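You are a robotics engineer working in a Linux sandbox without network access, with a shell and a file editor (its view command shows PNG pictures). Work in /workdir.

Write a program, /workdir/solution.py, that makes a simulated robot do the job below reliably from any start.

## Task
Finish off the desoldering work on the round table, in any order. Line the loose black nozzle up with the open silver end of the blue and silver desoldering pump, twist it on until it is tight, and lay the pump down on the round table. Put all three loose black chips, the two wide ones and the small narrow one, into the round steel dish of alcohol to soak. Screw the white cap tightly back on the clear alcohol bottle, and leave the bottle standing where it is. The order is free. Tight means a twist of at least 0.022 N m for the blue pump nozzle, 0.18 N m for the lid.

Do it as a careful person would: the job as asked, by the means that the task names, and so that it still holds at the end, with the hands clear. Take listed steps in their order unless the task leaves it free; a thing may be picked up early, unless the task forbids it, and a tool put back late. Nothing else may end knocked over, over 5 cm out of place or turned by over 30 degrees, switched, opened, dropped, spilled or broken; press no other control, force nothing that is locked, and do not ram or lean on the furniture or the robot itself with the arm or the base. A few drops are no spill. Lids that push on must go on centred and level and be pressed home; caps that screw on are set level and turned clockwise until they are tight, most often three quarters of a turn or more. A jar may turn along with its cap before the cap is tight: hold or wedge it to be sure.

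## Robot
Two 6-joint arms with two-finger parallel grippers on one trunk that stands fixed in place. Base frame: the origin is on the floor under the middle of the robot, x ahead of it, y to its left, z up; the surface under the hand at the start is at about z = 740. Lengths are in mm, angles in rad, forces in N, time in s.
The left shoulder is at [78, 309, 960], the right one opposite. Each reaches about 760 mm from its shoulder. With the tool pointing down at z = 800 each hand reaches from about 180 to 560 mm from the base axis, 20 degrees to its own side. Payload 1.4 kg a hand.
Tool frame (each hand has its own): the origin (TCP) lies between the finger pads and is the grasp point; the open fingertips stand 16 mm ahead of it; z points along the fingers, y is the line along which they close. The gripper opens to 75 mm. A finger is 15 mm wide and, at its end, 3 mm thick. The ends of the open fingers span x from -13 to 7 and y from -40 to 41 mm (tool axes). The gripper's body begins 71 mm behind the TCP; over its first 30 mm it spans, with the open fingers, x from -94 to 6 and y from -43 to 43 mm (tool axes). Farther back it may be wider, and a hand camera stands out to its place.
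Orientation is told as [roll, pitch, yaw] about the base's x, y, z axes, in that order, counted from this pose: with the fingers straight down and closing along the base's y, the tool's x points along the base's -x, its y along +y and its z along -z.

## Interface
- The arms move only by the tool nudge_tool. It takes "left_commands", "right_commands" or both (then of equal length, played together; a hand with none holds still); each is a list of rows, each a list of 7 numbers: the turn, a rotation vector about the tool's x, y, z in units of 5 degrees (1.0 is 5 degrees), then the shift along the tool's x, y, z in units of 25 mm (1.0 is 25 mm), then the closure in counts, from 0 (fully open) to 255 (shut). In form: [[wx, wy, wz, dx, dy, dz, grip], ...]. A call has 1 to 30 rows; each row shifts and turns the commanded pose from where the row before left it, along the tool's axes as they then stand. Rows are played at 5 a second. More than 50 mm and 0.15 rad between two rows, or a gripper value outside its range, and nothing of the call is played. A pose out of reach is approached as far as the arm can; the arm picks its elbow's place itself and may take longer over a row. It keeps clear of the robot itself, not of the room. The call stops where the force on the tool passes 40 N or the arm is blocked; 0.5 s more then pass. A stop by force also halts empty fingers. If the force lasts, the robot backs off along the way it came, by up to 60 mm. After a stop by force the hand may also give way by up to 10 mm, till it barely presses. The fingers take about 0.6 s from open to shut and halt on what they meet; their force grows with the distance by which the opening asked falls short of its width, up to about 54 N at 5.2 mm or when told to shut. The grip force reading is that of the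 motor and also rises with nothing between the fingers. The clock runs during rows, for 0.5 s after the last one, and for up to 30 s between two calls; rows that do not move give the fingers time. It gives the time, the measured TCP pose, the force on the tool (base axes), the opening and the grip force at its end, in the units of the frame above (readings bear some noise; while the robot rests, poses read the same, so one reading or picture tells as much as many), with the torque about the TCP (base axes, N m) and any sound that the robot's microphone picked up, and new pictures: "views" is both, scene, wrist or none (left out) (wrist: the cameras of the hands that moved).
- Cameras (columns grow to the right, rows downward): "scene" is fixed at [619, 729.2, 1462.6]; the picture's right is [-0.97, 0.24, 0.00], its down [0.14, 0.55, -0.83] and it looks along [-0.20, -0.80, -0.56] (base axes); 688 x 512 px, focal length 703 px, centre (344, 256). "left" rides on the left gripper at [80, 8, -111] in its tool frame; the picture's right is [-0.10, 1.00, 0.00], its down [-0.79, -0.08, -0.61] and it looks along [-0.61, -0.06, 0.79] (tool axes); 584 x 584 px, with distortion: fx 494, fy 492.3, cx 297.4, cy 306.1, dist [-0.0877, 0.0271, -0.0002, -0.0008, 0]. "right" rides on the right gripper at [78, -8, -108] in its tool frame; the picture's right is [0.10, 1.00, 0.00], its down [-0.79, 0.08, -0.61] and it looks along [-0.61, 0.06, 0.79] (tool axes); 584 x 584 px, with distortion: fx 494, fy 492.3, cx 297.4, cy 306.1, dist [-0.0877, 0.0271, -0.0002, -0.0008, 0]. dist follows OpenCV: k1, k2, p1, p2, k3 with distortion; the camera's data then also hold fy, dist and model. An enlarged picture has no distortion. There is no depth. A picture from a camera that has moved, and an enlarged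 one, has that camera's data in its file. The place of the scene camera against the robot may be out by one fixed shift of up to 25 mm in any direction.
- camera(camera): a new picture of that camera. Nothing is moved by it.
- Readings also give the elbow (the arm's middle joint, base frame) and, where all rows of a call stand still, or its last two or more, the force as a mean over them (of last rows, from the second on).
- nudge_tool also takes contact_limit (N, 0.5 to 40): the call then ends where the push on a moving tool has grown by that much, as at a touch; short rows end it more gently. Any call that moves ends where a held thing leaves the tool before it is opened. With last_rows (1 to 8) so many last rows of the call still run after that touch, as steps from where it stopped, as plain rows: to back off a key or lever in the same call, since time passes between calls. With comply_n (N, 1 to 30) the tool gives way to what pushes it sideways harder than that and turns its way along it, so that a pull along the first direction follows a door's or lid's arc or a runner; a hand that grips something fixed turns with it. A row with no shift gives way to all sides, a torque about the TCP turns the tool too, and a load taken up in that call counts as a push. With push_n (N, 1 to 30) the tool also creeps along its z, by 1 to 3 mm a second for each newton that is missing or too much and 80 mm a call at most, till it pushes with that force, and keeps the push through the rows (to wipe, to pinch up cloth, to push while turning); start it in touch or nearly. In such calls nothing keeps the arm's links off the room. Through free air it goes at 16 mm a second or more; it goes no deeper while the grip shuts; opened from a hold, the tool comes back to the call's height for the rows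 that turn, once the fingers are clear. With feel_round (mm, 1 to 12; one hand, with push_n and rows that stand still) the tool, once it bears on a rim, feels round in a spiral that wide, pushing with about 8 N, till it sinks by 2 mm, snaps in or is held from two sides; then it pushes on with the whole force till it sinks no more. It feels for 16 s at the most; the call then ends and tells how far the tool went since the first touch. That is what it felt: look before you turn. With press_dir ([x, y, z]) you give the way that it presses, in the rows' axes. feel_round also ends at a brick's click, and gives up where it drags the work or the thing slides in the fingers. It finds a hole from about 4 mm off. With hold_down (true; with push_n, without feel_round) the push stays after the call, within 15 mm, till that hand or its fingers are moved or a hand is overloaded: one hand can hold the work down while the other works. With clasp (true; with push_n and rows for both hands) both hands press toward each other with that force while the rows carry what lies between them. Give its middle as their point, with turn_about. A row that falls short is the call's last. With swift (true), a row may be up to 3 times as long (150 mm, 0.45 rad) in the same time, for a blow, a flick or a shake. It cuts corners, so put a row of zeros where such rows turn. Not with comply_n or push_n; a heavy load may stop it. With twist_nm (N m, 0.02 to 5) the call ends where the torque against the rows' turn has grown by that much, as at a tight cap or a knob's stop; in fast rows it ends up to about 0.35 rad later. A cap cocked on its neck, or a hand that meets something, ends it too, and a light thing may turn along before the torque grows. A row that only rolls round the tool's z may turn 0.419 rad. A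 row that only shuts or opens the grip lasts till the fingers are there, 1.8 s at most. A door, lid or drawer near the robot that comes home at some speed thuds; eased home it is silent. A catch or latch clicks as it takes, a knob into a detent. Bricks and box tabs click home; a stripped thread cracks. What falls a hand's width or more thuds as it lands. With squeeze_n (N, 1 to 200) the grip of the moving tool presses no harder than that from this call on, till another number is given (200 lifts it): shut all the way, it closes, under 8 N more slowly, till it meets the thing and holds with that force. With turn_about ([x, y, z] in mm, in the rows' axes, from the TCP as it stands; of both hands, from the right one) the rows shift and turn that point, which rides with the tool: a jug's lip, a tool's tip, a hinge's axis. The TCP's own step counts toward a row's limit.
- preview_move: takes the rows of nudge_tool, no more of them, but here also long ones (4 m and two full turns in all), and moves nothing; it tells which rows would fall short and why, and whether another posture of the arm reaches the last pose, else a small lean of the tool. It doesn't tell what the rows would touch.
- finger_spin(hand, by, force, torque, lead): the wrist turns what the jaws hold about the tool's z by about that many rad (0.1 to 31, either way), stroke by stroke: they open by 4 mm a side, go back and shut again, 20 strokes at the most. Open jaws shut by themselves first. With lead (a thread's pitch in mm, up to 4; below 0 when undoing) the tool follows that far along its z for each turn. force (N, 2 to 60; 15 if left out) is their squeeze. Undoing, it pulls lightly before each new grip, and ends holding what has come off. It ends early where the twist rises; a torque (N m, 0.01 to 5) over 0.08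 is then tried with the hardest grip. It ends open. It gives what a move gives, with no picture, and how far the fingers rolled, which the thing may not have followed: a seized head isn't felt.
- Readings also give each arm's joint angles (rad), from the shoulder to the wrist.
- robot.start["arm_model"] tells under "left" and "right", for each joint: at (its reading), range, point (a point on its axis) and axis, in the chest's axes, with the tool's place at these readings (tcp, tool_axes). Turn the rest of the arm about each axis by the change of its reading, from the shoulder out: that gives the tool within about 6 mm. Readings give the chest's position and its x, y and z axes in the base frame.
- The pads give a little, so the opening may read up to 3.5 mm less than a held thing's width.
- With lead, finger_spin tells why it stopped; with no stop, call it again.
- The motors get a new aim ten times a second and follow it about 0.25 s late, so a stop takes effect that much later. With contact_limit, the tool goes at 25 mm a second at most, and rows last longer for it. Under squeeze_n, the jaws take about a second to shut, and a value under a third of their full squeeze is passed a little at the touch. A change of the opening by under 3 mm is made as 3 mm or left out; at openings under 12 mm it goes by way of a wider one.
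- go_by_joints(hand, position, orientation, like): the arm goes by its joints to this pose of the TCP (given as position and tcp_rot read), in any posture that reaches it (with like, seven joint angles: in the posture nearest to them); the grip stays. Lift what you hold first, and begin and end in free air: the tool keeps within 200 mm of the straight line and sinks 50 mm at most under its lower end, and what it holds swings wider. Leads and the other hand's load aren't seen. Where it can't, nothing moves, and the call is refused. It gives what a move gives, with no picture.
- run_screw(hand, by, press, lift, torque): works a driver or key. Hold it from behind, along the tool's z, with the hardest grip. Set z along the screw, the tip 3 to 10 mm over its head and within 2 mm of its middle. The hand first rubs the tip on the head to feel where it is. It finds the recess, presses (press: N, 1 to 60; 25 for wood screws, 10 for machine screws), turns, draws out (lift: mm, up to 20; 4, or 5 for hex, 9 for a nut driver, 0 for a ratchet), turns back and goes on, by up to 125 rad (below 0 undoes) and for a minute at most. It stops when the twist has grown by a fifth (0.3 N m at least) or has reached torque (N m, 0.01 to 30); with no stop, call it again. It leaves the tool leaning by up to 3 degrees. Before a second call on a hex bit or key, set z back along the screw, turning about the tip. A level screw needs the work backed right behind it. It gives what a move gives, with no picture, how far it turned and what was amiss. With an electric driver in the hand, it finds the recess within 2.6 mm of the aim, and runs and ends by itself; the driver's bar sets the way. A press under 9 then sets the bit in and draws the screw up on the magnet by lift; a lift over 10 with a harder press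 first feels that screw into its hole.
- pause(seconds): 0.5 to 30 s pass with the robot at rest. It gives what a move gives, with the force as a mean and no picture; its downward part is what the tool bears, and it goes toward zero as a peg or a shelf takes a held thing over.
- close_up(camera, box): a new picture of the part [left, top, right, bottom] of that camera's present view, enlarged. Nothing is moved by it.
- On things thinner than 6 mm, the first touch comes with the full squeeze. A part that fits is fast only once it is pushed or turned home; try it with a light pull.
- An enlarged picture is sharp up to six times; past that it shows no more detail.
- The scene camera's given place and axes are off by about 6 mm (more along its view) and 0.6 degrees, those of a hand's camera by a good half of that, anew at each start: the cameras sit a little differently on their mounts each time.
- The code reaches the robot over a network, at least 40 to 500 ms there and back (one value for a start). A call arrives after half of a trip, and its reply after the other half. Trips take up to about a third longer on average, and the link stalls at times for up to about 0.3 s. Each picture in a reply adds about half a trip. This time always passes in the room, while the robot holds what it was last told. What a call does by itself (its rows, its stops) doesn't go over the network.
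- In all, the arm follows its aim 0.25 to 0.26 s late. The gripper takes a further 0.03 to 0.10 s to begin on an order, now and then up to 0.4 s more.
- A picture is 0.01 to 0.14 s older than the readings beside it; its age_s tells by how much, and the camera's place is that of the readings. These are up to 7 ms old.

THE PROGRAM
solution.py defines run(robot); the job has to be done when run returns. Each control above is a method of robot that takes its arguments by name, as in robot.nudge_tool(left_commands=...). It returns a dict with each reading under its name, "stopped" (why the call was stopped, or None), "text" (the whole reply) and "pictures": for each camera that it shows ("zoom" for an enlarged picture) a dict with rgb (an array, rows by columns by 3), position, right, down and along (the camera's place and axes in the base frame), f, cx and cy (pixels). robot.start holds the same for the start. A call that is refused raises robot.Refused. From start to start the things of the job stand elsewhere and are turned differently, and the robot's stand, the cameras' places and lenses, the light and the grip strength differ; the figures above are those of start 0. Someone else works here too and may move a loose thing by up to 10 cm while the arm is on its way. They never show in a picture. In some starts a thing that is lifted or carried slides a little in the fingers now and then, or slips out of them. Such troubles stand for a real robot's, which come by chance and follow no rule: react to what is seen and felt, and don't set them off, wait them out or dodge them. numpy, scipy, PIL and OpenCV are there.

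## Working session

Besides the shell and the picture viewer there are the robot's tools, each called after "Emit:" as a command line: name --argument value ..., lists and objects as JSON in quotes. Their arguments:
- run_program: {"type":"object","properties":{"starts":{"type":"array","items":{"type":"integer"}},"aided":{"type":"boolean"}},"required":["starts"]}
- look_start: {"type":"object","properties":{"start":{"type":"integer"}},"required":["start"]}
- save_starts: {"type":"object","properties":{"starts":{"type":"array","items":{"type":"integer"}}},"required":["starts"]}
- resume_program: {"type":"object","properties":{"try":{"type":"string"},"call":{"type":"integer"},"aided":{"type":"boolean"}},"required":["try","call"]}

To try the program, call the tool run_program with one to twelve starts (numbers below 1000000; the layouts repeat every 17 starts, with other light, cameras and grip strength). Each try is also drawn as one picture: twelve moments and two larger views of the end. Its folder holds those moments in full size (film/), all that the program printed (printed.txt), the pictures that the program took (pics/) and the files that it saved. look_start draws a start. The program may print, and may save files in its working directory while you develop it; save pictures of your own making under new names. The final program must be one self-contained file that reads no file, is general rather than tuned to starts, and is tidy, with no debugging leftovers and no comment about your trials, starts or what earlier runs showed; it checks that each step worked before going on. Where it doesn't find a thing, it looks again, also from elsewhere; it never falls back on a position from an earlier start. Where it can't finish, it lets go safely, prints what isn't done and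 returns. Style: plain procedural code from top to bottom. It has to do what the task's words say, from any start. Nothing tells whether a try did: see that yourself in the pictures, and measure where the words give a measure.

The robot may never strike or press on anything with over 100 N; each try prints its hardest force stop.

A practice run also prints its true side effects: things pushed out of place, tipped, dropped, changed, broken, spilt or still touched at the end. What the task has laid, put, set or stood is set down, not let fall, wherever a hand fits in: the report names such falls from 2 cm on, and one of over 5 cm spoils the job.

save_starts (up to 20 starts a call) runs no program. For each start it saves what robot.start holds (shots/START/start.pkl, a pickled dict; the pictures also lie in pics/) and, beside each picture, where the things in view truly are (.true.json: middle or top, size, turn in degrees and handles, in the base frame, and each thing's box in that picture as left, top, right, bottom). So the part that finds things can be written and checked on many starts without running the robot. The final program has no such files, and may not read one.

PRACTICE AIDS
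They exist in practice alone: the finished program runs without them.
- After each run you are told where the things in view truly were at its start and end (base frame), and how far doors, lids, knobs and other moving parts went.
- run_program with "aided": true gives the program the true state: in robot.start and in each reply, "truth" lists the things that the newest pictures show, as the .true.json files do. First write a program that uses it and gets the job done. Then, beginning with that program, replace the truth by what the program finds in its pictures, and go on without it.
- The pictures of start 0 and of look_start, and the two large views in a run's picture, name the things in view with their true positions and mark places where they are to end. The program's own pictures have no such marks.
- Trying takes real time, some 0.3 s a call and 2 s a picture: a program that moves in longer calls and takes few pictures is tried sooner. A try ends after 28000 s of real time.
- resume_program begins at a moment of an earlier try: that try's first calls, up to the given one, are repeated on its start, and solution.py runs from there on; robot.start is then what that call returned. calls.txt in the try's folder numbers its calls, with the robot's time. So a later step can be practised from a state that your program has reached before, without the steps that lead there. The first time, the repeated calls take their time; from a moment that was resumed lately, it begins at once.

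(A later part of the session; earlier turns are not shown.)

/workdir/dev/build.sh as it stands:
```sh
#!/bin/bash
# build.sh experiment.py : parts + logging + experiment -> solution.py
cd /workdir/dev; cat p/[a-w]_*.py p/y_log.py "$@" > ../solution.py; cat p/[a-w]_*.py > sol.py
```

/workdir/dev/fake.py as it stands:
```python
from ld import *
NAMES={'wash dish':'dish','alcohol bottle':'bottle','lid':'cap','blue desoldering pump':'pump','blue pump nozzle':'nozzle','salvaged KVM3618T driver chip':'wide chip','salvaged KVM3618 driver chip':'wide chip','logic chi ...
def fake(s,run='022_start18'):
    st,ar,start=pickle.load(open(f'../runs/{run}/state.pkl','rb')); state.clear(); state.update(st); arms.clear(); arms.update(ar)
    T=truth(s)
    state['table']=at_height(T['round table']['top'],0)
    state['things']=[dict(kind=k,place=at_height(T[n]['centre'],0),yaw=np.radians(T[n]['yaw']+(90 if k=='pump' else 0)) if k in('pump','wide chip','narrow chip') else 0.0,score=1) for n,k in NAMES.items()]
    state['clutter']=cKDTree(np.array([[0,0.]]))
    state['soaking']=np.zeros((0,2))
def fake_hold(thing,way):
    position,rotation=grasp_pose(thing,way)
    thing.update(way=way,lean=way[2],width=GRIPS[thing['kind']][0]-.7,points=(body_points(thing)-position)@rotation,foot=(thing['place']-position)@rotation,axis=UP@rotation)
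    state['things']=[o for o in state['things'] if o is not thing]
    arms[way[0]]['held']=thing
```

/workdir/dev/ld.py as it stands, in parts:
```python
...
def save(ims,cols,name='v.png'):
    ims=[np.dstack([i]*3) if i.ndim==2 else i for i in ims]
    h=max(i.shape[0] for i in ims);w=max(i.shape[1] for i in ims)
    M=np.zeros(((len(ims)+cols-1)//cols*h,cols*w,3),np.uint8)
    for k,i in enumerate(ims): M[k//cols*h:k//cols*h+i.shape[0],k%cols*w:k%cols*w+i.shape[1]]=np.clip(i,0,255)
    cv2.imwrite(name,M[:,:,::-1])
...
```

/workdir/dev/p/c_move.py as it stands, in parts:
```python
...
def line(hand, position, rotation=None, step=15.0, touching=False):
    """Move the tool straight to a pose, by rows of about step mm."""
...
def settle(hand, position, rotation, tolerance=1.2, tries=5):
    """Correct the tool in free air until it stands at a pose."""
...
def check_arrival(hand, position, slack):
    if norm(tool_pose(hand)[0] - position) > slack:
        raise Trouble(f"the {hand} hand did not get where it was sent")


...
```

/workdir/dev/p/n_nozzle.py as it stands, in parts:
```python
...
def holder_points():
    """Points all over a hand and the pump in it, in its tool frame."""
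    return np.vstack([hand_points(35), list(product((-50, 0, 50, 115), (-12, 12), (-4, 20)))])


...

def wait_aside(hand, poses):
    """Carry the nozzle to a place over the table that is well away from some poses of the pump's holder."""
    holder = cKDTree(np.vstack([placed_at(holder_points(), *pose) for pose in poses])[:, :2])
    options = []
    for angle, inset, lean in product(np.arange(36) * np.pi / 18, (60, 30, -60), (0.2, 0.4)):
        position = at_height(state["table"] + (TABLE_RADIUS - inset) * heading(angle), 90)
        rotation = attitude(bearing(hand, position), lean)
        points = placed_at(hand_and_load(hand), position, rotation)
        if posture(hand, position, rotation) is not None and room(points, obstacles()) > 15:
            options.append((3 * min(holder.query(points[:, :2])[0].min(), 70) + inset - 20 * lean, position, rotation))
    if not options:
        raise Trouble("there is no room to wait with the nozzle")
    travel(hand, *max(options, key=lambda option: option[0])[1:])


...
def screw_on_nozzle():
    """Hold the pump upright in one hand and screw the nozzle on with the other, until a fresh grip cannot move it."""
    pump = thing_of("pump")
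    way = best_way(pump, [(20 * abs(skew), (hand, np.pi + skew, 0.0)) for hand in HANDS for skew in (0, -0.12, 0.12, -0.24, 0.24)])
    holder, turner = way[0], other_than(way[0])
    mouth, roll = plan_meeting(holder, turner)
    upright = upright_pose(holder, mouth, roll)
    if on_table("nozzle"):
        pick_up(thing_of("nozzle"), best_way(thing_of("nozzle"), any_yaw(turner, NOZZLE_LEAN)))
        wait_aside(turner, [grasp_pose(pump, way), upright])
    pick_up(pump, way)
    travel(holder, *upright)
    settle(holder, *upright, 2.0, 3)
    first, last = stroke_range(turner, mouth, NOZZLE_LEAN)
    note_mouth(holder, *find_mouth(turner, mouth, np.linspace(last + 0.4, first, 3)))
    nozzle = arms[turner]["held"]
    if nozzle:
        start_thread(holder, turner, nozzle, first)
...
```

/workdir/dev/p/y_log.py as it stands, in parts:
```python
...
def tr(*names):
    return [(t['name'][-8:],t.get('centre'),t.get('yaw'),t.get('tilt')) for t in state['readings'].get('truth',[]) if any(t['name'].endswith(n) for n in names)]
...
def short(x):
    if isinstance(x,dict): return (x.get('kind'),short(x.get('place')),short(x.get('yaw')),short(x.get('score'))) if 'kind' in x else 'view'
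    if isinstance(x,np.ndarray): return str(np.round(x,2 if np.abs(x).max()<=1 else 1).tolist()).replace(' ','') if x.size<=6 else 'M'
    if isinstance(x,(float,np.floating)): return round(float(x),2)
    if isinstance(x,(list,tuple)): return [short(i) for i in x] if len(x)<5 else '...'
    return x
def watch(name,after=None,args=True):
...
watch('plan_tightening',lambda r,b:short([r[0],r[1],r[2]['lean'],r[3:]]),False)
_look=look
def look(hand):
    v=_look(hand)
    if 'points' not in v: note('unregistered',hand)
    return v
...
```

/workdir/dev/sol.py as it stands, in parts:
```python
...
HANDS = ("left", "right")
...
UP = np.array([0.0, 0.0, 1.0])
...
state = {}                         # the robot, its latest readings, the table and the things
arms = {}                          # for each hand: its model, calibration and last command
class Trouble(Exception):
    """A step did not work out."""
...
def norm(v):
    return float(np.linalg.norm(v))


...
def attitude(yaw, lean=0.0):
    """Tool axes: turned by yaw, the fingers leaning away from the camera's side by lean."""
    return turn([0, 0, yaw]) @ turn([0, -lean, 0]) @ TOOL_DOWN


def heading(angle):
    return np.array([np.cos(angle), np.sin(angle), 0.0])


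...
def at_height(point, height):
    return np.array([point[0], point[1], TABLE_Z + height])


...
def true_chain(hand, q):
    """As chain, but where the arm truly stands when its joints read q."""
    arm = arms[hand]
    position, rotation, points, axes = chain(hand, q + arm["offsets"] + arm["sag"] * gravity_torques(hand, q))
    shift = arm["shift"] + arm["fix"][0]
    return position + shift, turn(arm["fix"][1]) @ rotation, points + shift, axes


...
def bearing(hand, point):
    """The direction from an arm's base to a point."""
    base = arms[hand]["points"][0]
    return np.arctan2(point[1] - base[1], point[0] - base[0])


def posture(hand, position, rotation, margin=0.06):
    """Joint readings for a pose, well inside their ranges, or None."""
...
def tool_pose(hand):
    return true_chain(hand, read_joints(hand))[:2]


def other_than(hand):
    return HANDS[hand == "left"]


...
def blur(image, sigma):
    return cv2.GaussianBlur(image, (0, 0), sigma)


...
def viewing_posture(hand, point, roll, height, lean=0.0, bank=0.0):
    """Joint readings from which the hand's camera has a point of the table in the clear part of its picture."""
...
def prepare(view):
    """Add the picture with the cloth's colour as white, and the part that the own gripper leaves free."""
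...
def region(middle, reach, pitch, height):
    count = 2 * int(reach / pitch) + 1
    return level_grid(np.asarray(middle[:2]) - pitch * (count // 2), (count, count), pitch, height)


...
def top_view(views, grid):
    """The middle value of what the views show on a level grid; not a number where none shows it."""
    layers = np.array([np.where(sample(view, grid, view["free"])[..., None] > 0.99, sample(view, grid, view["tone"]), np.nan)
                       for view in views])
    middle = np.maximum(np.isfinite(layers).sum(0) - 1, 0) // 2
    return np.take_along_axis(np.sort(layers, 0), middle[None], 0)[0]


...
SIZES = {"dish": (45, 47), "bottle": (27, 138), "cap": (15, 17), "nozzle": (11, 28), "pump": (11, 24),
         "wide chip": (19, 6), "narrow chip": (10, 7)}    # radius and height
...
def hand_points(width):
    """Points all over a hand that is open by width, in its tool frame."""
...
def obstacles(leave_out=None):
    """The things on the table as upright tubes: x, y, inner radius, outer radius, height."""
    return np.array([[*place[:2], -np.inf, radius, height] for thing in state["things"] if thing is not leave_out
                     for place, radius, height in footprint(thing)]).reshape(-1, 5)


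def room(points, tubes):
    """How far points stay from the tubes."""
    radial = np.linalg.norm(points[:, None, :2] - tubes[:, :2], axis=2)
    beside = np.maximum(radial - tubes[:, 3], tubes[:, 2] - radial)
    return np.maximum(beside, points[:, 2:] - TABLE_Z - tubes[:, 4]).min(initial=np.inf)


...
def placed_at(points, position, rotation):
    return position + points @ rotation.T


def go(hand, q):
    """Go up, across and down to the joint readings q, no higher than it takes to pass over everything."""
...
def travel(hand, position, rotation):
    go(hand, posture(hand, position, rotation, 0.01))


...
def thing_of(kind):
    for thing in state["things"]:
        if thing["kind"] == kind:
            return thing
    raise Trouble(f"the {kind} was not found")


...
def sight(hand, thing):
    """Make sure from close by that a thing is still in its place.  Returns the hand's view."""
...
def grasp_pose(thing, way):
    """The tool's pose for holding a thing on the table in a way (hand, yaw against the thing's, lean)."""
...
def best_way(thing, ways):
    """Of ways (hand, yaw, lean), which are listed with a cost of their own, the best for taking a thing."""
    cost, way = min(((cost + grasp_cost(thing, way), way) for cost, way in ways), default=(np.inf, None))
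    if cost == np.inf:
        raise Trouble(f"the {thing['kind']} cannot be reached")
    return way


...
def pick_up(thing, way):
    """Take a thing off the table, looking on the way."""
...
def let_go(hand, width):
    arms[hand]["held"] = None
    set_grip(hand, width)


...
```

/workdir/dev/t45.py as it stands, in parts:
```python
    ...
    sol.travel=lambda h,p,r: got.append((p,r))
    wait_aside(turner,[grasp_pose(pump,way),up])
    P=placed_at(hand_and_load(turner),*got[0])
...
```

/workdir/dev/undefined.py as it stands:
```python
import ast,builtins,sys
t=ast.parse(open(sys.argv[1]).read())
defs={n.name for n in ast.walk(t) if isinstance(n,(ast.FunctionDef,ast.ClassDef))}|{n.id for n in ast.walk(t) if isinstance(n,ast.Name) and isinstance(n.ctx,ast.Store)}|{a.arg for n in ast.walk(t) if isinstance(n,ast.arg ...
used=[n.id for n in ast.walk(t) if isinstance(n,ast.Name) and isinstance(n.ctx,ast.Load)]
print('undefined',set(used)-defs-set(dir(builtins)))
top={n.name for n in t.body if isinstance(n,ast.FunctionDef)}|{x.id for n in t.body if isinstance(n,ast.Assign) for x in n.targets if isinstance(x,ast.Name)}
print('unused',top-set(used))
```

```bash
cd /workdir/dev; python3 - <<'E'
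def sub(f,a,b,n=1):
    s=open('p/'+f).read(); assert s.count(a)>=1,(f,a); open('p/'+f,'w').write(s.replace(a,b) if n==0 else s.replace(a,b,n))
sub('n_nozzle.py','''def wait_aside(hand, poses):
    """Carry the nozzle to a place over the table that is well away from some poses of the pump's holder."""
    holder = cKDTree(np.vstack([placed_at(holder_points(), *pose) for pose in poses])[:, :2])
    options = []
    for angle, inset, lean in product(np.arange(36) * np.pi / 18, (60, 30, -60), (0.2, 0.4)):''','''def wait_aside(hand, begin, end):
    """Carry the nozzle to a place over the table that is well off the other hand's way between two poses."""
    holder = other_than(hand)
    way = np.linspace(posture(holder, *begin), posture(holder, *end), 8)
    swept = cKDTree(np.vstack([placed_at(holder_points(), *true_chain(holder, q)[:2]) for q in way])[:, :2])
    options = []
    for angle, inset, lean in product(np.arange(36) * np.pi / 18, (60, 40, 20, -40), (0.2, 0.4)):''')
sub('n_nozzle.py','3 * min(holder.query(points[:, :2])[0].min(), 70) + inset - 20 * lean','4 * min(swept.query(points[:, :2])[0].min(), 65) + inset - 20 * lean')
sub('n_nozzle.py','wait_aside(turner, [grasp_pose(pump, way), upright])','wait_aside(turner, grasp_pose(pump, way), upright)')
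E
./build.sh; sed -i 's/wait_aside(turner,\[grasp_pose(pump,way),up\])/wait_aside(turner,grasp_pose(pump,way),up)/' t45.py; python3 t45.py | cut -c1-3,36-
```

```text
0 ([ 380. -100.  952.] -0.3 stroke [-2.4] wait [ 491.28 -254.61  830.  ] edge 60 mouth edge 120 [72. 60. 54.]
1 ([ 420. -100.  952.] 0.0 stroke [-1.6] wait [ 566. -223.  830.] edge 60 mouth edge 106 [70. 61. 57.]
2 ([ 400. -160.  952.] -0.3 stroke [-2.4] wait [ 616.5  -210.44  830.  ] edge 40 mouth edge 97 [60. 54. 52.]
3 ([ 380. -100.  952.] 0.3 stroke [-2.4] wait [ 568.72 -184.61  830.  ] edge 60 mouth edge 81 [70. 60. 57.]
4 ([400. -80. 952.] 0.3 stroke [-1.6] wait [ 453.73 -244.55  830.  ] edge 60 mouth edge 145 [62. 49. 43.]
5 ([ 380. -100.  952.] 0.3 stroke [-2.4] wait [ 568.72 -184.61  830.  ] edge 60 mouth edge 81 [73. 64. 61.]
6 ([ 380. -100.  952.] 0.3 stroke [-2.4] wait [ 568.72 -183.61  830.  ] edge 60 mouth edge 81 [69. 59. 56.]
7 ([ 420. -100.  952.] 0.0 stroke [-1.6] wait [ 566. -223.  830.] edge 60 mouth edge 106 [70. 61. 57.]
8 ([ 440. -160.  952.] 0.3 stroke [-1.6] wait [ 555.33 -294.    830.  ] edge 20 mouth edge 79 [67. 55. 45.]
9 ([ 380. -100.  952.] 0.3 stroke [-2.4] wait [ 568.72 -183.61  830.  ] edge 60 mouth edge 81 [69. 59. 56.]
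10  [ 420. -120.  952.] 0.3 stroke [-1.87] wait [ 601. -227.  830.] edge 20 mouth edge 44 [67. 60. 55.]
11  [ 420. -100.  952.] 0.0 stroke [-1.6] wait [ 566. -223.  830.] edge 60 mouth edge 106 [70. 61. 57.]
12  [400. -80. 952.] 0.3 stroke [-1.6] wait [ 453.73 -244.55  830.  ] edge 60 mouth edge 145 [62. 49. 43.]
13  [400. -80. 952.] 0.3 stroke [-1.6] wait [ 604.72 -148.61  830.  ] edge 60 mouth edge 59 [63. 54. 52.]
14  [ 400. -160.  952.] -0.3 stroke [-2.4] wait [ 616.5  -210.44  830.  ] edge 40 mouth edge 97 [60. 54. 52.]
15  [ 440. -160.  952.] 0.3 stroke [-1.6] wait [ 555.33 -294.    830.  ] edge 20 mouth edge 79 [67. 55. 45.]
16  [ 440. -160.  952.] 0.3 stroke [-1.6] wait [ 555.33 -294.    830.  ] edge 20 mouth edge 79 [69. 59. 46.]
```

```bash
cd /workdir/dev; cat > p/o_chips.py <<'E'
# ---------------------------------------------------------------- the chips

DISH_INNER = 41.0
DISH_FLOOR = 3.5
CHIP_OUTLINES = {"wide chip": (15.5, -17.5, 11.0), "narrow chip": (9.5, -4.0, 4.0)}    # half length, least and most y


def chip_points(chip):
    half, low, high = CHIP_OUTLINES[chip["kind"]]
    along, across = heading(chip["yaw"]), heading(chip["yaw"] + np.pi / 2)
    return np.array([chip["place"] + x * along + y * across
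                     for x, y in product(np.linspace(-half, half, 7), np.linspace(low, high, 7))])


def way_for_chip(chip, dish):
    """The best way to take a chip by its ends with a hand that also reaches the dish."""
    return best_way(chip, [(15 * abs(lean - 0.25) + 30 * abs(skew), (hand, yaw + skew, lean))
                           for hand, yaw, lean, skew in product(HANDS, (-np.pi / 2, np.pi / 2), (0.0, 0.25, 0.4, 0.55), (0, -0.25, 0.25))
                           if norm((dish["place"] - arms[hand]["points"][0])[:2]) < 490 + 170 * (lean + 0.15)])


def plan_release(hand, chip, dish):
    """A pose low in the dish, clear of its wall, from which the chip comes to lie beside the others.

    Also returns the patch that the chip will cover, counted from the middle of the dish.
    """
    wall = np.array([[*dish["place"][:2], DISH_INNER, *SIZES["dish"]]])
    in_hand = (chip_points(chip) - chip["place"]) @ grasp_pose(chip, chip["way"])[1] + chip["foot"]
    points = np.vstack([hand_points(chip["width"] + 6), in_hand])
    soaking, others = cKDTree(state["soaking"]), obstacles(dish)
    spots = [np.zeros(3)] + [radius * heading(angle) for radius in (6, 11, 16, 21, 26) for angle in np.arange(18) * np.pi / 9]
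    options = []
    for roll, tilt in product(np.linspace(-1.9, 1.9, 15), (0.0, -0.15, 0.15, -0.3, 0.3)):
        rotation = attitude(bearing(hand, dish["place"]) + roll, chip["lean"] + tilt)
        offsets, corners = points @ rotation.T, in_hand @ rotation.T
        middle = np.r_[corners.mean(0)[:2], corners[:, 2].min()]
        if posture(hand, at_height(dish["place"], 70) - middle, rotation, 0.15) is None:
            continue
        low = offsets[offsets[:, 2] < middle[2] + SIZES["dish"][1]]
        for spot in spots:
            patch = (spot + corners - middle)[:, :2]
            overlap = np.mean(soaking.query(patch)[0] < 4)
            for drop in (3.0, 7.0, 11.0):
                position = at_height(dish["place"] + spot, DISH_FLOOR + drop) - middle
                cost = 12 * max(4 - room(position + low, wall), 0) + 80 * overlap + 0.3 * drop + 15 * abs(tilt) - 0.7 * norm(spot)
                options.append((cost, position, rotation, patch))
    for _, position, rotation, patch in sorted(options, key=lambda option: option[0]):
        if room(placed_at(points, position, rotation), others) > 8 and posture(hand, position + 65 * UP, rotation) is not None:
            return position, rotation, patch
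    raise Trouble("the dish cannot be reached")


def check_in_dish(hand, dish, patch):
    """Look into the dish from above for something dark where a chip was let go."""
    go(hand, viewing_posture(hand, dish["place"], 0.0, 300, 0.3))
    grid = region(dish["place"], 30, 1.0, DISH_FLOOR + 4)
    grey = blur(top_view([prepare(look(hand))], grid).mean(2), 1.5)
    near = np.linalg.norm(grid[..., :2] - dish["place"][:2] - patch.mean(0), axis=2) < 12
    if not grey[near].min() < 0.7 * np.nanpercentile(grey, 80):
        raise Trouble("the chip is not seen in the dish")


def soak_chip(kind):
    """Take a chip off the table and let it go low in the dish."""
    chip, dish = thing_of(kind), thing_of("dish")
    way = way_for_chip(chip, dish)
    hand = way[0]
    pick_up(chip, way)
    position, rotation, patch = plan_release(hand, chip, dish)
    before = dish["place"]
    travel(hand, position + 65 * UP, rotation)
    sight(hand, dish)
    position = position + dish["place"] - before
    settle(hand, position + 50 * UP, rotation, 1.5)
    line(hand, position + 25 * UP, rotation, 8)
    settle(hand, position + 20 * UP, rotation, 1.5, 2)
    line(hand, position + 4 * UP, rotation, 8, touching=True)
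    line(hand, position - UP, rotation, 2, touching=True)
    check_arrival(hand, position, 12)
    let_go(hand, chip["width"] + 6)
    state["soaking"] = np.vstack([state["soaking"], patch])
    line(hand, position + 65 * UP, rotation, 10)
    check_in_dish(hand, dish, patch)
    state["sought"].remove(kind)


E
./build.sh; cat > t46.py <<'E'
from fake import *
ims=[]
for s in range(17):
    fake(s); state['things']=[t for t in state['things'] if t['kind']!='cap']
    im=np.full((200,200,3),255,np.uint8); cv2.circle(im,(100,100),82,(0,0,0),1); o=[]
    for k,kind in enumerate(('wide chip','wide chip','narrow chip')):
        chip,dish=thing_of(kind),thing_of('dish')
        way=way_for_chip(chip,dish); fake_hold(chip,way); t=time.time()
        p,R,patch=plan_release(way[0],chip,dish)
        wall = np.array([[*dish["place"][:2], DISH_INNER, *SIZES["dish"]]])
        ov=np.mean(cKDTree(state['soaking']).query(patch)[0]<4)
        state['soaking']=np.vstack([state['soaking'],patch]); arms[way[0]]['held']=None
        o.append(f"{way[0][0]} l{way[2]:.2f}>{np.arcsin(R[2,0]*-1):.2f} z{(p+R@chip['foot'])[2]-743.5:4.1f} ov{ov:.2f} room{room(placed_at(hand_points(chip['width']+6),p,R),wall):.1f} {time.time()-t:.1f}s |")
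        for q in patch: cv2.circle(im,(int(100+2*q[0]),int(100+2*q[1])),2,[(255,0,0),(0,150,0),(0,0,255)][k],-1)
    cv2.putText(im,str(s),(3,15),0,.5,(0,0,0)); ims.append(im); print(s,*o,viewing_posture('right',dish['place'],0,300,.3) is not None,viewing_posture('left',dish['place'],0,300,.3) is not None)
save(ims,6)
E
python3 t46.py
```

```text
0 r l0.25>0.10 z 8.6 ov0.00 room4.4 1.0s | r l0.25>0.10 z12.6 ov0.06 room5.4 1.2s | r l0.55>0.85 z 8.2 ov0.00 room4.2 1.2s | True True
1 r l0.55>0.55 z11.0 ov0.00 room4.2 1.1s | r l0.25>-0.05 z16.2 ov0.06 room4.7 1.2s | r l0.25>0.55 z12.2 ov0.06 room0.6 1.2s | True True
2 r l0.25>0.55 z10.3 ov0.00 room4.6 1.3s | r l0.25>0.10 z12.6 ov0.00 room5.4 1.2s | r l0.00>-0.00 z11.0 ov0.00 room1.8 1.1s | True True
3 l l0.25>0.10 z 8.6 ov0.00 room4.5 0.9s | r l0.25>0.10 z12.6 ov0.08 room4.0 0.9s | r l0.25>-0.05 z 8.2 ov0.53 room4.3 0.9s | True True
4 r l0.55>0.55 z11.0 ov0.00 room4.5 1.0s | r l0.25>0.10 z12.6 ov0.08 room5.4 1.2s | r l0.00>-0.00 z 7.0 ov0.22 room4.3 1.0s | True True
5 r l0.25>0.10 z 8.6 ov0.00 room4.7 1.0s | r l0.25>0.55 z10.3 ov0.00 room4.6 1.0s | r l0.25>0.10 z11.6 ov0.33 room3.9 1.2s | True True
6 r l0.25>0.10 z 8.6 ov0.00 room4.3 1.0s | r l0.25>0.10 z12.6 ov0.06 room4.6 1.1s | r l0.25>0.10 z11.6 ov0.31 room4.3 1.0s | True True
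7 r l0.55>0.55 z11.0 ov0.00 room4.6 1.0s | r l0.25>0.10 z 8.6 ov0.06 room4.8 1.1s | r l0.25>0.55 z12.2 ov0.29 room4.0 1.1s | True True
8 r l0.25>0.55 z16.2 ov0.00 room4.0 1.1s | r l0.25>0.55 z14.3 ov0.12 room4.3 1.1s | r l0.55>0.85 z12.2 ov0.20 room4.5 1.2s | True True
9 l l0.55>0.55 z11.0 ov0.00 room4.3 1.1s | r l0.25>0.10 z 8.6 ov0.10 room4.6 1.0s | r l0.00>0.30 z12.8 ov0.02 room-1.2 0.9s | True True
10 r l0.40>0.55 z 4.6 ov0.00 room3.9 1.0s | r l0.25>0.55 z16.2 ov0.27 room4.3 1.1s | l l0.55>0.70 z11.9 ov0.31 room3.8 1.0s | True True
11 r l0.25>0.10 z 8.6 ov0.00 room4.9 0.9s | r l0.25>0.10 z12.6 ov0.06 room5.4 1.0s | r l0.25>0.55 z 8.8 ov0.31 room3.9 1.0s | True True
12 r l0.25>0.10 z 8.6 ov0.00 room4.3 1.0s | r l0.25>0.10 z12.6 ov0.06 room5.4 1.0s | r l0.25>0.10 z11.6 ov0.29 room4.4 1.0s | True True
13 l l0.55>0.70 z 9.6 ov0.00 room4.3 1.1s | r l0.40>0.55 z 9.2 ov0.08 room4.4 1.2s | r l0.55>0.85 z12.2 ov0.00 room4.6 1.1s | True True
14 r l0.25>0.55 z10.3 ov0.00 room4.6 1.0s | r l0.25>-0.05 z16.2 ov0.00 room4.7 1.0s | r l0.25>0.10 z11.6 ov0.06 room4.4 1.1s | True True
15 r l0.40>0.55 z 4.6 ov0.00 room3.8 1.2s | r l0.25>0.55 z16.2 ov0.18 room3.4 1.2s | r l0.55>0.85 z12.2 ov0.43 room4.8 1.2s | True True
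16 r l0.55>0.70 z10.1 ov0.00 room4.1 1.0s | r l0.25>0.10 z12.6 ov0.08 room4.5 1.0s | r l0.55>0.85 z12.2 ov0.08 room4.4 1.0s | True True
```

View /workdir/dev/v.png

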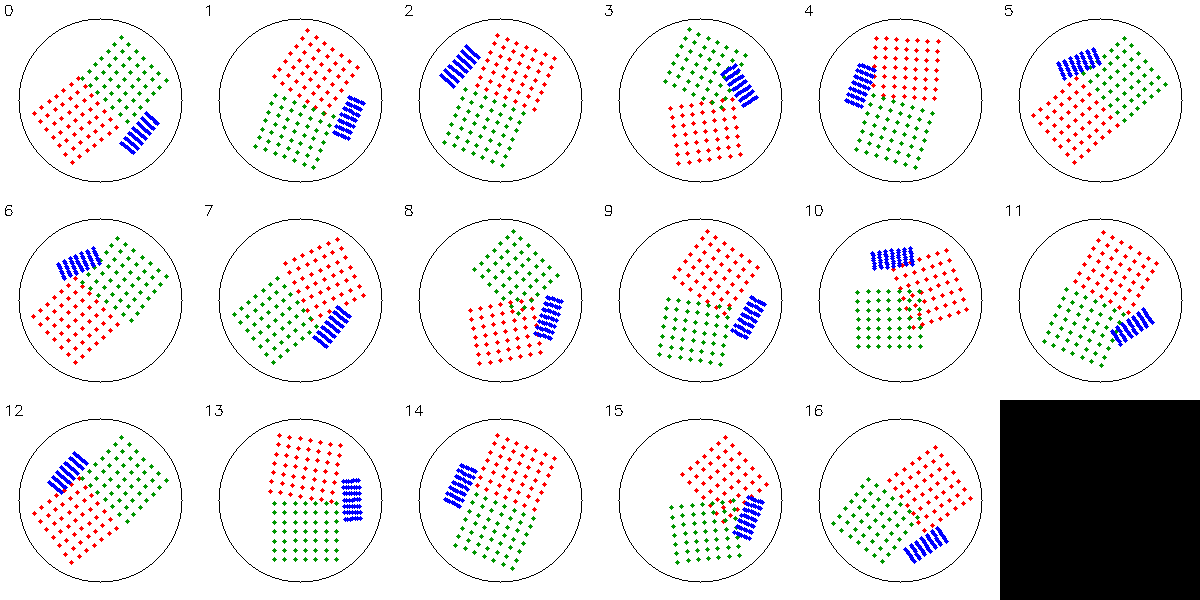

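```bash
cd /workdir/dev; python3 - <<'E'
def sub(f,a,b,n=1):
    s=open('p/'+f).read(); assert s.count(a)>=1,(f,a); open('p/'+f,'w').write(s.replace(a,b) if n==0 else s.replace(a,b,n))
sub('o_chips.py','''        if posture(hand, at_height(dish["place"], 70) - middle, rotation, 0.15) is None:''','''        if chip["lean"] + tilt > 0.6 or posture(hand, at_height(dish["place"], 70) - middle, rotation, 0.15) is None:''')
sub('o_chips.py','''                cost = 12 * max(4 - room(position + low, wall), 0) + 80 * overlap + 0.3 * drop + 15 * abs(tilt) - 0.7 * norm(spot)''',
'''                fall = drop + corners[:, 2].mean() - middle[2]
                cost = 40 * max(4 - room(position + low, wall), 0) + 80 * overlap + 0.03 * fall ** 2 + 10 * abs(tilt) - 0.7 * norm(spot)''')
sub('y_log.py',"_look=look\n","watch('check_in_dish',lambda r,*a:tr('chip','dish'),False); watch('wait_aside',lambda r,h,*a:short(tool_pose(h)[0]),False)\n_look=look\n")
E
./build.sh; python3 t46.py | cut -c1-150; python3 undefined.py sol.py
```

```text
0 r l0.25>0.10 z 8.6 ov0.00 room4.4 1.8s | r l0.25>0.10 z12.6 ov0.06 room4.7 1.2s | r l0.55>0.25 z12.2 ov0.53 room3.8 0.8s | True True
1 r l0.55>0.55 z11.0 ov0.00 room4.2 0.6s | r l0.25>-0.05 z16.2 ov0.06 room4.7 1.1s | r l0.25>0.10 z11.6 ov0.69 room4.4 1.0s | True True
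2 r l0.25>0.55 z10.3 ov0.00 room4.6 1.1s | r l0.25>0.10 z12.6 ov0.00 room5.4 1.1s | r l0.00>-0.00 z 7.0 ov0.33 room4.3 1.2s | True True
3 l l0.25>0.10 z 8.6 ov0.00 room4.5 1.1s | r l0.25>0.10 z12.6 ov0.08 room4.0 1.0s | r l0.25>-0.05 z 8.2 ov0.53 room4.3 1.1s | True True
4 r l0.55>0.55 z11.0 ov0.00 room4.5 0.7s | r l0.25>0.10 z 8.6 ov0.10 room4.3 1.3s | r l0.00>-0.00 z 7.0 ov0.41 room4.3 1.1s | True True
5 r l0.25>0.10 z 8.6 ov0.00 room4.7 1.2s | r l0.25>0.55 z10.3 ov0.00 room4.6 1.1s | r l0.25>0.10 z11.6 ov0.35 room4.4 1.4s | True True
6 r l0.25>0.10 z 8.6 ov0.00 room4.3 1.2s | r l0.25>0.10 z 8.6 ov0.08 room4.0 1.1s | r l0.25>0.10 z11.6 ov0.43 room4.3 1.1s | True True
7 r l0.55>0.55 z11.0 ov0.00 room4.6 0.6s | r l0.25>0.10 z 8.6 ov0.06 room4.8 1.1s | r l0.25>0.55 z12.2 ov0.29 room4.0 1.1s | True True
8 r l0.25>0.55 z 8.2 ov0.00 room4.0 1.2s | r l0.25>0.55 z14.3 ov0.24 room4.3 1.5s | r l0.55>0.40 z11.6 ov0.80 room4.1 0.9s | True True
9 l l0.55>0.55 z11.0 ov0.00 room4.3 0.7s | r l0.25>0.10 z 8.6 ov0.10 room4.6 1.1s | r l0.00>0.15 z11.9 ov0.78 room4.5 1.0s | True True
10 r l0.40>0.55 z12.6 ov0.00 room5.3 0.9s | r l0.25>0.55 z12.2 ov0.24 room5.0 1.1s | l l0.55>0.55 z11.0 ov0.86 room3.9 0.6s | True True
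11 r l0.25>0.10 z 8.6 ov0.00 room4.9 1.0s | r l0.25>0.10 z12.6 ov0.06 room5.4 1.1s | r l0.25>0.55 z 8.8 ov0.31 room3.9 1.1s | True True
12 r l0.25>0.10 z 8.6 ov0.00 room4.3 1.1s | r l0.25>0.10 z12.6 ov0.06 room5.4 1.3s | r l0.25>0.10 z11.6 ov0.29 room4.4 1.2s | True True
13 l l0.55>0.55 z11.0 ov0.00 room4.0 0.6s | r l0.40>0.55 z 9.2 ov0.35 room4.4 0.9s | r l0.55>0.40 z11.6 ov0.71 room5.3 0.8s | True True
14 r l0.25>0.55 z10.3 ov0.00 room4.6 2.0s | r l0.25>0.55 z10.3 ov0.02 room4.6 1.3s | r l0.25>0.10 z11.6 ov0.29 room4.4 1.6s | True True
15 r l0.40>0.55 z12.6 ov0.00 room6.1 1.4s | r l0.25>0.55 z12.2 ov0.27 room4.0 1.2s | r l0.55>0.40 z11.6 ov0.78 room4.4 0.7s | True True
16 r l0.55>0.55 z11.0 ov0.00 room4.2 0.6s | r l0.25>0.10 z12.6 ov0.24 room4.5 1.1s | r l0.55>0.25 z12.2 ov0.14 room3.6 0.7s | True True
undefined set()
unused set()
```

```bash
cd /workdir/dev; python3 - <<'E'
def sub(f,a,b,n=1):
    s=open('p/'+f).read(); assert s.count(a)>=1,(f,a); open('p/'+f,'w').write(s.replace(a,b) if n==0 else s.replace(a,b,n))
sub('o_chips.py','''    for roll, tilt in product(np.linspace(-1.9, 1.9, 15), (0.0, -0.15, 0.15, -0.3, 0.3)):
        rotation = attitude(bearing(hand, dish["place"]) + roll, chip["lean"] + tilt)''','''    for roll, lean in product(np.linspace(-1.9, 1.9, 15), (-0.1, 0.0, 0.1, 0.25, 0.4, 0.55)):
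        rotation = attitude(bearing(hand, dish["place"]) + roll, lean)''')
sub('o_chips.py','''if chip["lean"] + tilt > 0.6 or posture(''','''if posture(''')
sub('o_chips.py',''' + 0.03 * fall ** 2 + 10 * abs(tilt) - 0.7 * norm(spot)''',''' + 0.04 * fall ** 2 - 0.7 * norm(spot)''')
sub('o_chips.py','(6, 11, 16, 21, 26)','(6, 11, 16, 20, 24)')
E
./build.sh; python3 t46.py | cut -c1-150
```

```text
0 r l0.25>0.10 z 8.6 ov0.00 room4.4 1.2s | r l0.25>0.10 z12.6 ov0.06 room4.7 1.3s | r l0.55>-0.00 z 9.1 ov0.04 room4.6 1.4s | True True
1 r l0.55>-0.00 z12.1 ov0.00 room4.0 1.1s | r l0.25>-0.00 z11.3 ov0.00 room4.1 1.2s | r l0.25>0.55 z12.2 ov0.53 room4.5 1.2s | True True
2 r l0.25>-0.10 z13.0 ov0.00 room4.3 1.5s | r l0.25>0.10 z 8.6 ov0.02 room4.2 1.5s | r l0.00>0.55 z 5.1 ov0.20 room4.6 1.5s | True True
3 l l0.25>0.10 z 8.6 ov0.00 room4.5 1.2s | r l0.25>0.10 z12.6 ov0.08 room4.0 1.2s | r l0.25>-0.10 z12.4 ov0.39 room4.6 1.2s | True True
4 r l0.55>0.10 z12.0 ov0.00 room4.9 1.3s | r l0.25>0.10 z12.6 ov0.00 room5.0 1.5s | r l0.00>0.55 z 5.1 ov0.06 room4.1 1.5s | True True
5 r l0.25>0.10 z 8.6 ov0.00 room4.7 1.3s | r l0.25>0.55 z10.3 ov0.00 room4.6 1.3s | r l0.25>-0.00 z12.0 ov0.08 room3.8 1.3s | True True
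6 r l0.25>0.10 z 8.6 ov0.00 room4.3 1.6s | r l0.25>0.10 z 8.6 ov0.08 room4.0 1.3s | r l0.25>0.55 z12.2 ov0.37 room4.3 1.3s | True True
7 r l0.55>0.10 z12.0 ov0.00 room4.7 1.1s | r l0.25>0.10 z12.6 ov0.02 room5.1 1.2s | r l0.25>0.55 z12.2 ov0.33 room4.0 1.2s | True True
8 r l0.25>0.55 z 8.2 ov0.00 room4.0 1.3s | r l0.25>0.55 z10.3 ov0.29 room4.6 1.3s | r l0.55>0.40 z11.6 ov0.76 room4.1 1.5s | True True
9 l l0.55>0.55 z11.0 ov0.00 room4.3 1.1s | r l0.25>0.10 z 8.6 ov0.10 room4.6 1.1s | r l0.00>0.55 z 6.3 ov0.57 room4.2 1.1s | True True
10 r l0.40>0.55 z 4.6 ov0.00 room3.9 1.2s | r l0.25>0.55 z16.2 ov0.27 room4.3 1.1s | l l0.55>0.55 z11.0 ov0.69 room6.3 1.0s | True True
11 r l0.25>0.10 z 8.6 ov0.00 room4.9 1.2s | r l0.25>0.10 z 8.6 ov0.10 room4.5 1.2s | r l0.25>0.10 z11.9 ov0.39 room4.7 1.2s | True True
12 r l0.25>0.10 z 8.6 ov0.00 room4.3 1.2s | r l0.25>0.10 z 8.6 ov0.10 room4.5 1.2s | r l0.25>0.55 z12.2 ov0.33 room5.1 1.1s | True True
13 l l0.55>0.55 z11.0 ov0.00 room4.0 1.0s | r l0.40>0.55 z 9.2 ov0.35 room4.4 1.2s | r l0.55>0.40 z11.6 ov0.71 room5.3 1.2s | True True
14 r l0.25>-0.10 z13.0 ov0.00 room4.3 1.2s | r l0.25>0.55 z10.3 ov0.00 room4.6 1.2s | r l0.25>-0.00 z 8.0 ov0.04 room4.0 1.1s | True True
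15 r l0.40>0.55 z12.6 ov0.00 room6.1 1.2s | r l0.25>0.55 z12.2 ov0.27 room4.0 1.2s | r l0.55>0.40 z11.6 ov0.78 room4.4 1.1s | True True
16 r l0.55>0.10 z 9.3 ov0.00 room5.8 1.0s | r l0.25>0.10 z 8.6 ov0.02 room4.2 1.0s | r l0.55>0.25 z12.2 ov0.39 room3.9 1.0s | True True
```

Emit:
run_program --starts '[30,25,19,20,21,27]' --aided true

```text
start 30: the program ran to its end; ended at 686 s after 400 calls; force stops 0; side effects: none; picture: runs/024_start30/film.png
truly, at the start (base frame, mm): alcohol bottle middle [496.0, 276.0, 806.0], turned 62.0 degrees; salvaged KVM3618T driver chip middle [509.0, 40.0, 742.0], turned -158.0 degrees; wash dish middle [552.0, -28.0, 763.0], turned -45.0 degrees; salvaged KVM3618 driver chip middle [502.0, -129.0, 742.0], turned 48.0 degrees; logic chip middle [512.0, -86.0, 743.0], turned -45.0 degrees; blue desoldering pump middle [419.0, 92.0, 750.0], turned -52.0 degrees; round table top [566.0, 71.0, 740.0], turned -45.0 degrees; blue pump nozzle middle [368.0, -14.0, 753.0], turned -45.0 degrees; blue pump release button middle [430.0, 100.0, 761.0], slid to -0.0 (shut 0.0, open 2.0); lid middle [325.0, 141.0, 748.0], turned -45.0 degrees; blue pump plunger middle [469.0, 130.0, 753.0], slid to -0.0 (shut 0.0, open 26.0); blue soldering iron middle [659.0, -126.0, 755.0], turned -97.0 degrees
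truly, at the end (base frame, mm): alcohol bottle middle [499.0, 273.0, 806.0], turned 56.0 degrees; wash dish middle [552.0, -28.0, 763.0], turned -45.0 degrees; blue desoldering pump middle [420.0, 93.0, 750.0], turned -54.0 degrees; round table top [566.0, 71.0, 740.0], turned -45.0 degrees; lid middle [499.0, 273.0, 869.0], turned -3.0 degrees; blue pump release button middle [431.0, 101.0, 761.0], slid to -0.0 (shut 0.0, open 2.0); blue pump plunger middle [471.0, 130.0, 753.0], slid to -0.0 (shut 0.0, open 26.0)
truly, parts that move: blue pump release button slides from 0 (shut) to 2 (open) mm: -0 at the start, -0 to -0 on the way, -0 at the end; blue pump plunger slides from 0 (shut) to 26 (open) mm: -0 at the start, -0 to -0 on the way, -0 at the end; green pump plunger slides from 0 (shut) to 26 (open) mm: -0 at the start, -0 to -0 on the way, -0 at the end; green pump release button slides from 0 (shut) to 2 (open) mm: -0 at the start, -0 to -0 on the way, -0 at the end
Could not screw the cap on the bottle: the right hand did not get where it was sent.

start 25: the program ran to its end; ended at 605 s after 324 calls; force stops 0; side effects: none; picture: runs/024_start25/film.png
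truly, at the start (base frame, mm): alcohol bottle middle [512.0, 118.0, 806.0], turned 123.0 degrees; salvaged KVM3618T driver chip middle [529.0, -233.0, 742.0], turned -76.0 degrees; wash dish middle [587.0, -134.0, 763.0], turned -45.0 degrees; salvaged KVM3618 driver chip middle [582.0, -293.0, 742.0], turned 19.0 degrees; logic chip middle [499.0, -122.0, 743.0], turned -137.0 degrees; blue desoldering pump middle [454.0, -14.0, 750.0], turned -52.0 degrees; round table top [601.0, -35.0, 740.0], turned -45.0 degrees; blue pump nozzle middle [403.0, -120.0, 753.0], turned -45.0 degrees; lid middle [361.0, 35.0, 748.0], turned -45.0 degrees; blue pump release button middle [466.0, -5.0, 761.0], slid to -0.0 (shut 0.0, open 2.0); blue pump plunger middle [505.0, 25.0, 753.0], slid to -0.0 (shut 0.0, open 26.0)
truly, at the end (base frame, mm): alcohol bottle middle [517.0, 118.0, 806.0], turned 123.0 degrees; wash dish middle [587.0, -134.0, 763.0], turned -45.0 degrees; blue desoldering pump middle [458.0, -16.0, 750.0], turned -52.0 degrees; round table top [601.0, -35.0, 740.0], turned -45.0 degrees; lid middle [517.0, 118.0, 869.0], turned 34.0 degrees
truly, parts that move: blue pump release button slides from 0 (shut) to 2 (open) mm: -0 at the start, -0 to -0 on the way, -0 at the end; blue pump plunger slides from 0 (shut) to 26 (open) mm: -0 at the start, -0 to -0 on the way, -0 at the end; green pump plunger slides from 0 (shut) to 26 (open) mm: -0 at the start, -0 to -0 on the way, -0 at the end

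start 19: the program ran to its end; ended at 1086 s after 604 calls; force stops 0; side effects: none; picture: runs/024_start19/film.png
truly, at the start (base frame, mm): alcohol bottle middle [402.0, 195.0, 806.0], turned 1.0 degrees; salvaged KVM3618T driver chip middle [372.0, -81.0, 742.0], turned 101.0 degrees; wash dish middle [481.0, -99.0, 763.0], turned -45.0 degrees; salvaged KVM3618 driver chip middle [408.0, -202.0, 742.0], turned -112.0 degrees; logic chip middle [383.0, -3.0, 743.0], turned -127.0 degrees; blue desoldering pump middle [348.0, 21.0, 750.0], turned -52.0 degrees; round table top [495.0, 0.0, 740.0], turned -45.0 degrees; blue pump nozzle middle [297.0, -85.0, 753.0], turned -45.0 degrees; lid middle [255.0, 71.0, 748.0], turned -45.0 degrees; blue pump release button middle [360.0, 30.0, 761.0], slid to -0.0 (shut 0.0, open 2.0); blue pump plunger middle [399.0, 60.0, 753.0], slid to -0.0 (shut 0.0, open 26.0); newspaper middle [586.0, 100.0, 744.0], its own corners [[427.0, 76.0, 740.0], [454.0, 46.0, 740.0], [652.0, 227.0, 740.0], [626.0, 256.0, 740.0]], 57% lying open; blue soldering iron middle [588.0, -197.0, 755.0], turned -97.0 degrees; white pocket screwdriver middle [615.0, -74.0, 746.0], turned 174.0 degrees
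truly, at the end (base frame, mm): alcohol bottle middle [405.0, 195.0, 806.0], turned -1.0 degrees; wash dish middle [481.0, -99.0, 763.0], turned -45.0 degrees; blue desoldering pump middle [345.0, 29.0, 750.0], turned -63.0 degrees; round table top [495.0, 0.0, 740.0], turned -45.0 degrees; lid middle [405.0, 195.0, 869.0], turned 27.0 degrees; blue pump release button middle [354.0, 43.0, 758.0], slid to -0.0 (shut 0.0, open 2.0); blue pump plunger middle [400.0, 61.0, 752.0], slid to -0.0 (shut 0.0, open 26.0)
truly, parts that move: blue pump release button slides from 0 (shut) to 2 (open) mm: -0 at the start, -0 to -0 on the way, -0 at the end; blue pump plunger slides from 0 (shut) to 26 (open) mm: -0 at the start, -0 to -0 on the way, -0 at the end
Could not soak the narrow chip: the fingers missed the narrow chip.
Could not screw the nozzle on the pump: the fingers missed the nozzle on the pump.
Could not screw the nozzle on the pump: the fingers missed the nozzle on the pump.
Could not screw the nozzle on the pump: the fingers missed the nozzle on the pump.
Could not screw the nozzle on the pump: the pump slipped out of the left hand.
Not done: screw the nozzle on the pump.

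start 20: the program ran to its end; ended at 832 s after 447 calls; force stops 0; side effects: none; picture: runs/024_start20/film.png
truly, at the start (base frame, mm): alcohol bottle middle [450.0, 205.0, 806.0], turned -102.0 degrees; salvaged KVM3618T driver chip middle [406.0, -97.0, 742.0], turned -119.0 degrees; wash dish middle [465.0, 6.0, 763.0], turned 49.0 degrees; salvaged KVM3618 driver chip middle [482.0, -187.0, 742.0], turned -61.0 degrees; logic chip middle [454.0, -114.0, 743.0], turned 163.0 degrees; blue desoldering pump middle [384.0, 56.0, 750.0], turned -52.0 degrees; round table top [530.0, 36.0, 740.0], turned -45.0 degrees; blue pump nozzle middle [332.0, -49.0, 753.0], turned -45.0 degrees; blue pump release button middle [395.0, 65.0, 761.0], slid to -0.0 (shut 0.0, open 2.0); lid middle [290.0, 106.0, 748.0], turned -45.0 degrees; blue pump plunger middle [434.0, 95.0, 753.0], slid to -0.0 (shut 0.0, open 26.0); blue soldering iron middle [624.0, -161.0, 755.0], turned -97.0 degrees; white pocket screwdriver middle [650.0, -39.0, 746.0], turned 174.0 degrees
truly, at the end (base frame, mm): alcohol bottle middle [451.0, 203.0, 806.0], turned -110.0 degrees; wash dish middle [465.0, 6.0, 763.0], turned 49.0 degrees; salvaged KVM3618 driver chip middle [468.0, -9.0, 748.0], turned 9.0 degrees; blue desoldering pump middle [385.0, 58.0, 750.0], turned -53.0 degrees; round table top [530.0, 36.0, 740.0], turned -45.0 degrees; lid middle [451.0, 203.0, 869.0], turned 22.0 degrees; blue pump plunger middle [437.0, 95.0, 753.0], slid to -0.0 (shut 0.0, open 26.0); blue pump release button middle [398.0, 65.0, 760.0], slid to -0.0 (shut 0.0, open 2.0)
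truly, parts that move: blue pump release button slides from 0 (shut) to 2 (open) mm: -0 at the start, -0 to -0 on the way, -0 at the end; blue pump plunger slides from 0 (shut) to 26 (open) mm: -0 at the start, -0 to -0 on the way, -0 at the end; green pump plunger slides from 0 (shut) to 26 (open) mm: -0 at the start, -0 to -0 on the way, -0 at the end
Could not screw the cap on the bottle: the right hand did not get where it was sent.

start 21: the program ran to its end; ended at 1003 s after 523 calls; force stops 0; side effects: none; picture: runs/024_start21/film.png
truly, at the start (base frame, mm): alcohol bottle middle [402.0, 99.0, 806.0], turned 107.0 degrees; salvaged KVM3618T driver chip middle [404.0, -201.0, 742.0], turned 105.0 degrees; wash dish middle [462.0, -148.0, 763.0], turned 52.0 degrees; salvaged KVM3618 driver chip middle [492.0, -262.0, 742.0], turned -46.0 degrees; logic chip middle [431.0, -86.0, 743.0], turned 40.0 degrees; blue desoldering pump middle [384.0, -14.0, 750.0], turned -52.0 degrees; round table top [530.0, -35.0, 740.0], turned -45.0 degrees; blue pump nozzle middle [332.0, -120.0, 753.0], turned -45.0 degrees; blue pump release button middle [395.0, -6.0, 761.0], slid to -0.0 (shut 0.0, open 2.0); lid middle [290.0, 35.0, 748.0], turned -45.0 degrees; blue pump plunger middle [434.0, 24.0, 753.0], slid to -0.0 (shut 0.0, open 26.0); blue soldering iron middle [624.0, -232.0, 755.0], turned -97.0 degrees; white pocket screwdriver middle [650.0, -110.0, 746.0], turned 174.0 degrees
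truly, at the end (base frame, mm): alcohol bottle middle [402.0, 96.0, 806.0], turned 110.0 degrees; wash dish middle [462.0, -148.0, 763.0], turned 52.0 degrees; blue desoldering pump middle [385.0, -15.0, 750.0], turned -50.0 degrees; round table top [530.0, -35.0, 740.0], turned -45.0 degrees; lid middle [402.0, 96.0, 868.0], turned 44.0 degrees; blue pump nozzle middle [316.0, -72.0, 750.0], turned -151.0 degrees
truly, parts that move: blue pump release button slides from 0 (shut) to 2 (open) mm: -0 at the start, -0 to -0 on the way, -0 at the end; blue pump plunger slides from 0 (shut) to 26 (open) mm: -0 at the start, -0 to -0 on the way, -0 at the end; green pump plunger slides from 0 (shut) to 26 (open) mm: -0 at the start, -0 to -0 on the way, -0 at the end
Could not soak the narrow chip: the chip is not seen in the dish.
Could not soak the narrow chip: the narrow chip was not found.
Could not soak the narrow chip: the narrow chip was not found.
Could not soak the narrow chip: the narrow chip was not found.
Not done: soak the narrow chip.
Could not screw the nozzle on the pump: the right hand did not get where it was sent.

start 27: the program ran to its end; ended at 695 s after 416 calls; force stops 0; side effects: none; picture: runs/024_start27/film.png
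truly, at the start (base frame, mm): alcohol bottle middle [464.0, 187.0, 806.0], turned 113.0 degrees; salvaged KVM3618T driver chip middle [459.0, -117.0, 742.0], turned 94.0 degrees; wash dish middle [542.0, -50.0, 763.0], turned 130.0 degrees; salvaged KVM3618 driver chip middle [511.0, -172.0, 742.0], turned 9.0 degrees; logic chip middle [476.0, -22.0, 743.0], turned 21.0 degrees; blue desoldering pump middle [454.0, 56.0, 750.0], turned -52.0 degrees; round table top [601.0, 36.0, 740.0], turned -45.0 degrees; blue pump nozzle middle [403.0, -49.0, 753.0], turned -45.0 degrees; lid middle [361.0, 106.0, 748.0], turned -45.0 degrees; blue pump release button middle [466.0, 65.0, 761.0], slid to -0.0 (shut 0.0, open 2.0); blue pump plunger middle [505.0, 95.0, 753.0], slid to -0.0 (shut 0.0, open 26.0)
truly, at the end (base frame, mm): alcohol bottle middle [465.0, 186.0, 806.0], turned 110.0 degrees; wash dish middle [543.0, -50.0, 763.0], turned 130.0 degrees; blue desoldering pump middle [456.0, 58.0, 750.0], turned -53.0 degrees; round table top [601.0, 36.0, 740.0], turned -45.0 degrees; lid middle [465.0, 186.0, 869.0], turned 23.0 degrees
truly, parts that move: blue pump release button slides from 0 (shut) to 2 (open) mm: -0 at the start, -0 to -0 on the way, -0 at the end; blue pump plunger slides from 0 (shut) to 26 (open) mm: -0 at the start, -0 to -0 on the way, -0 at the end; green pump plunger slides from 0 (shut) to 26 (open) mm: -0 at the start, -0 to -0 on the way, -0 at the end
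Could not soak the narrow chip: the narrow chip cannot be reached.
Could not soak the narrow chip: the narrow chip cannot be reached.
```

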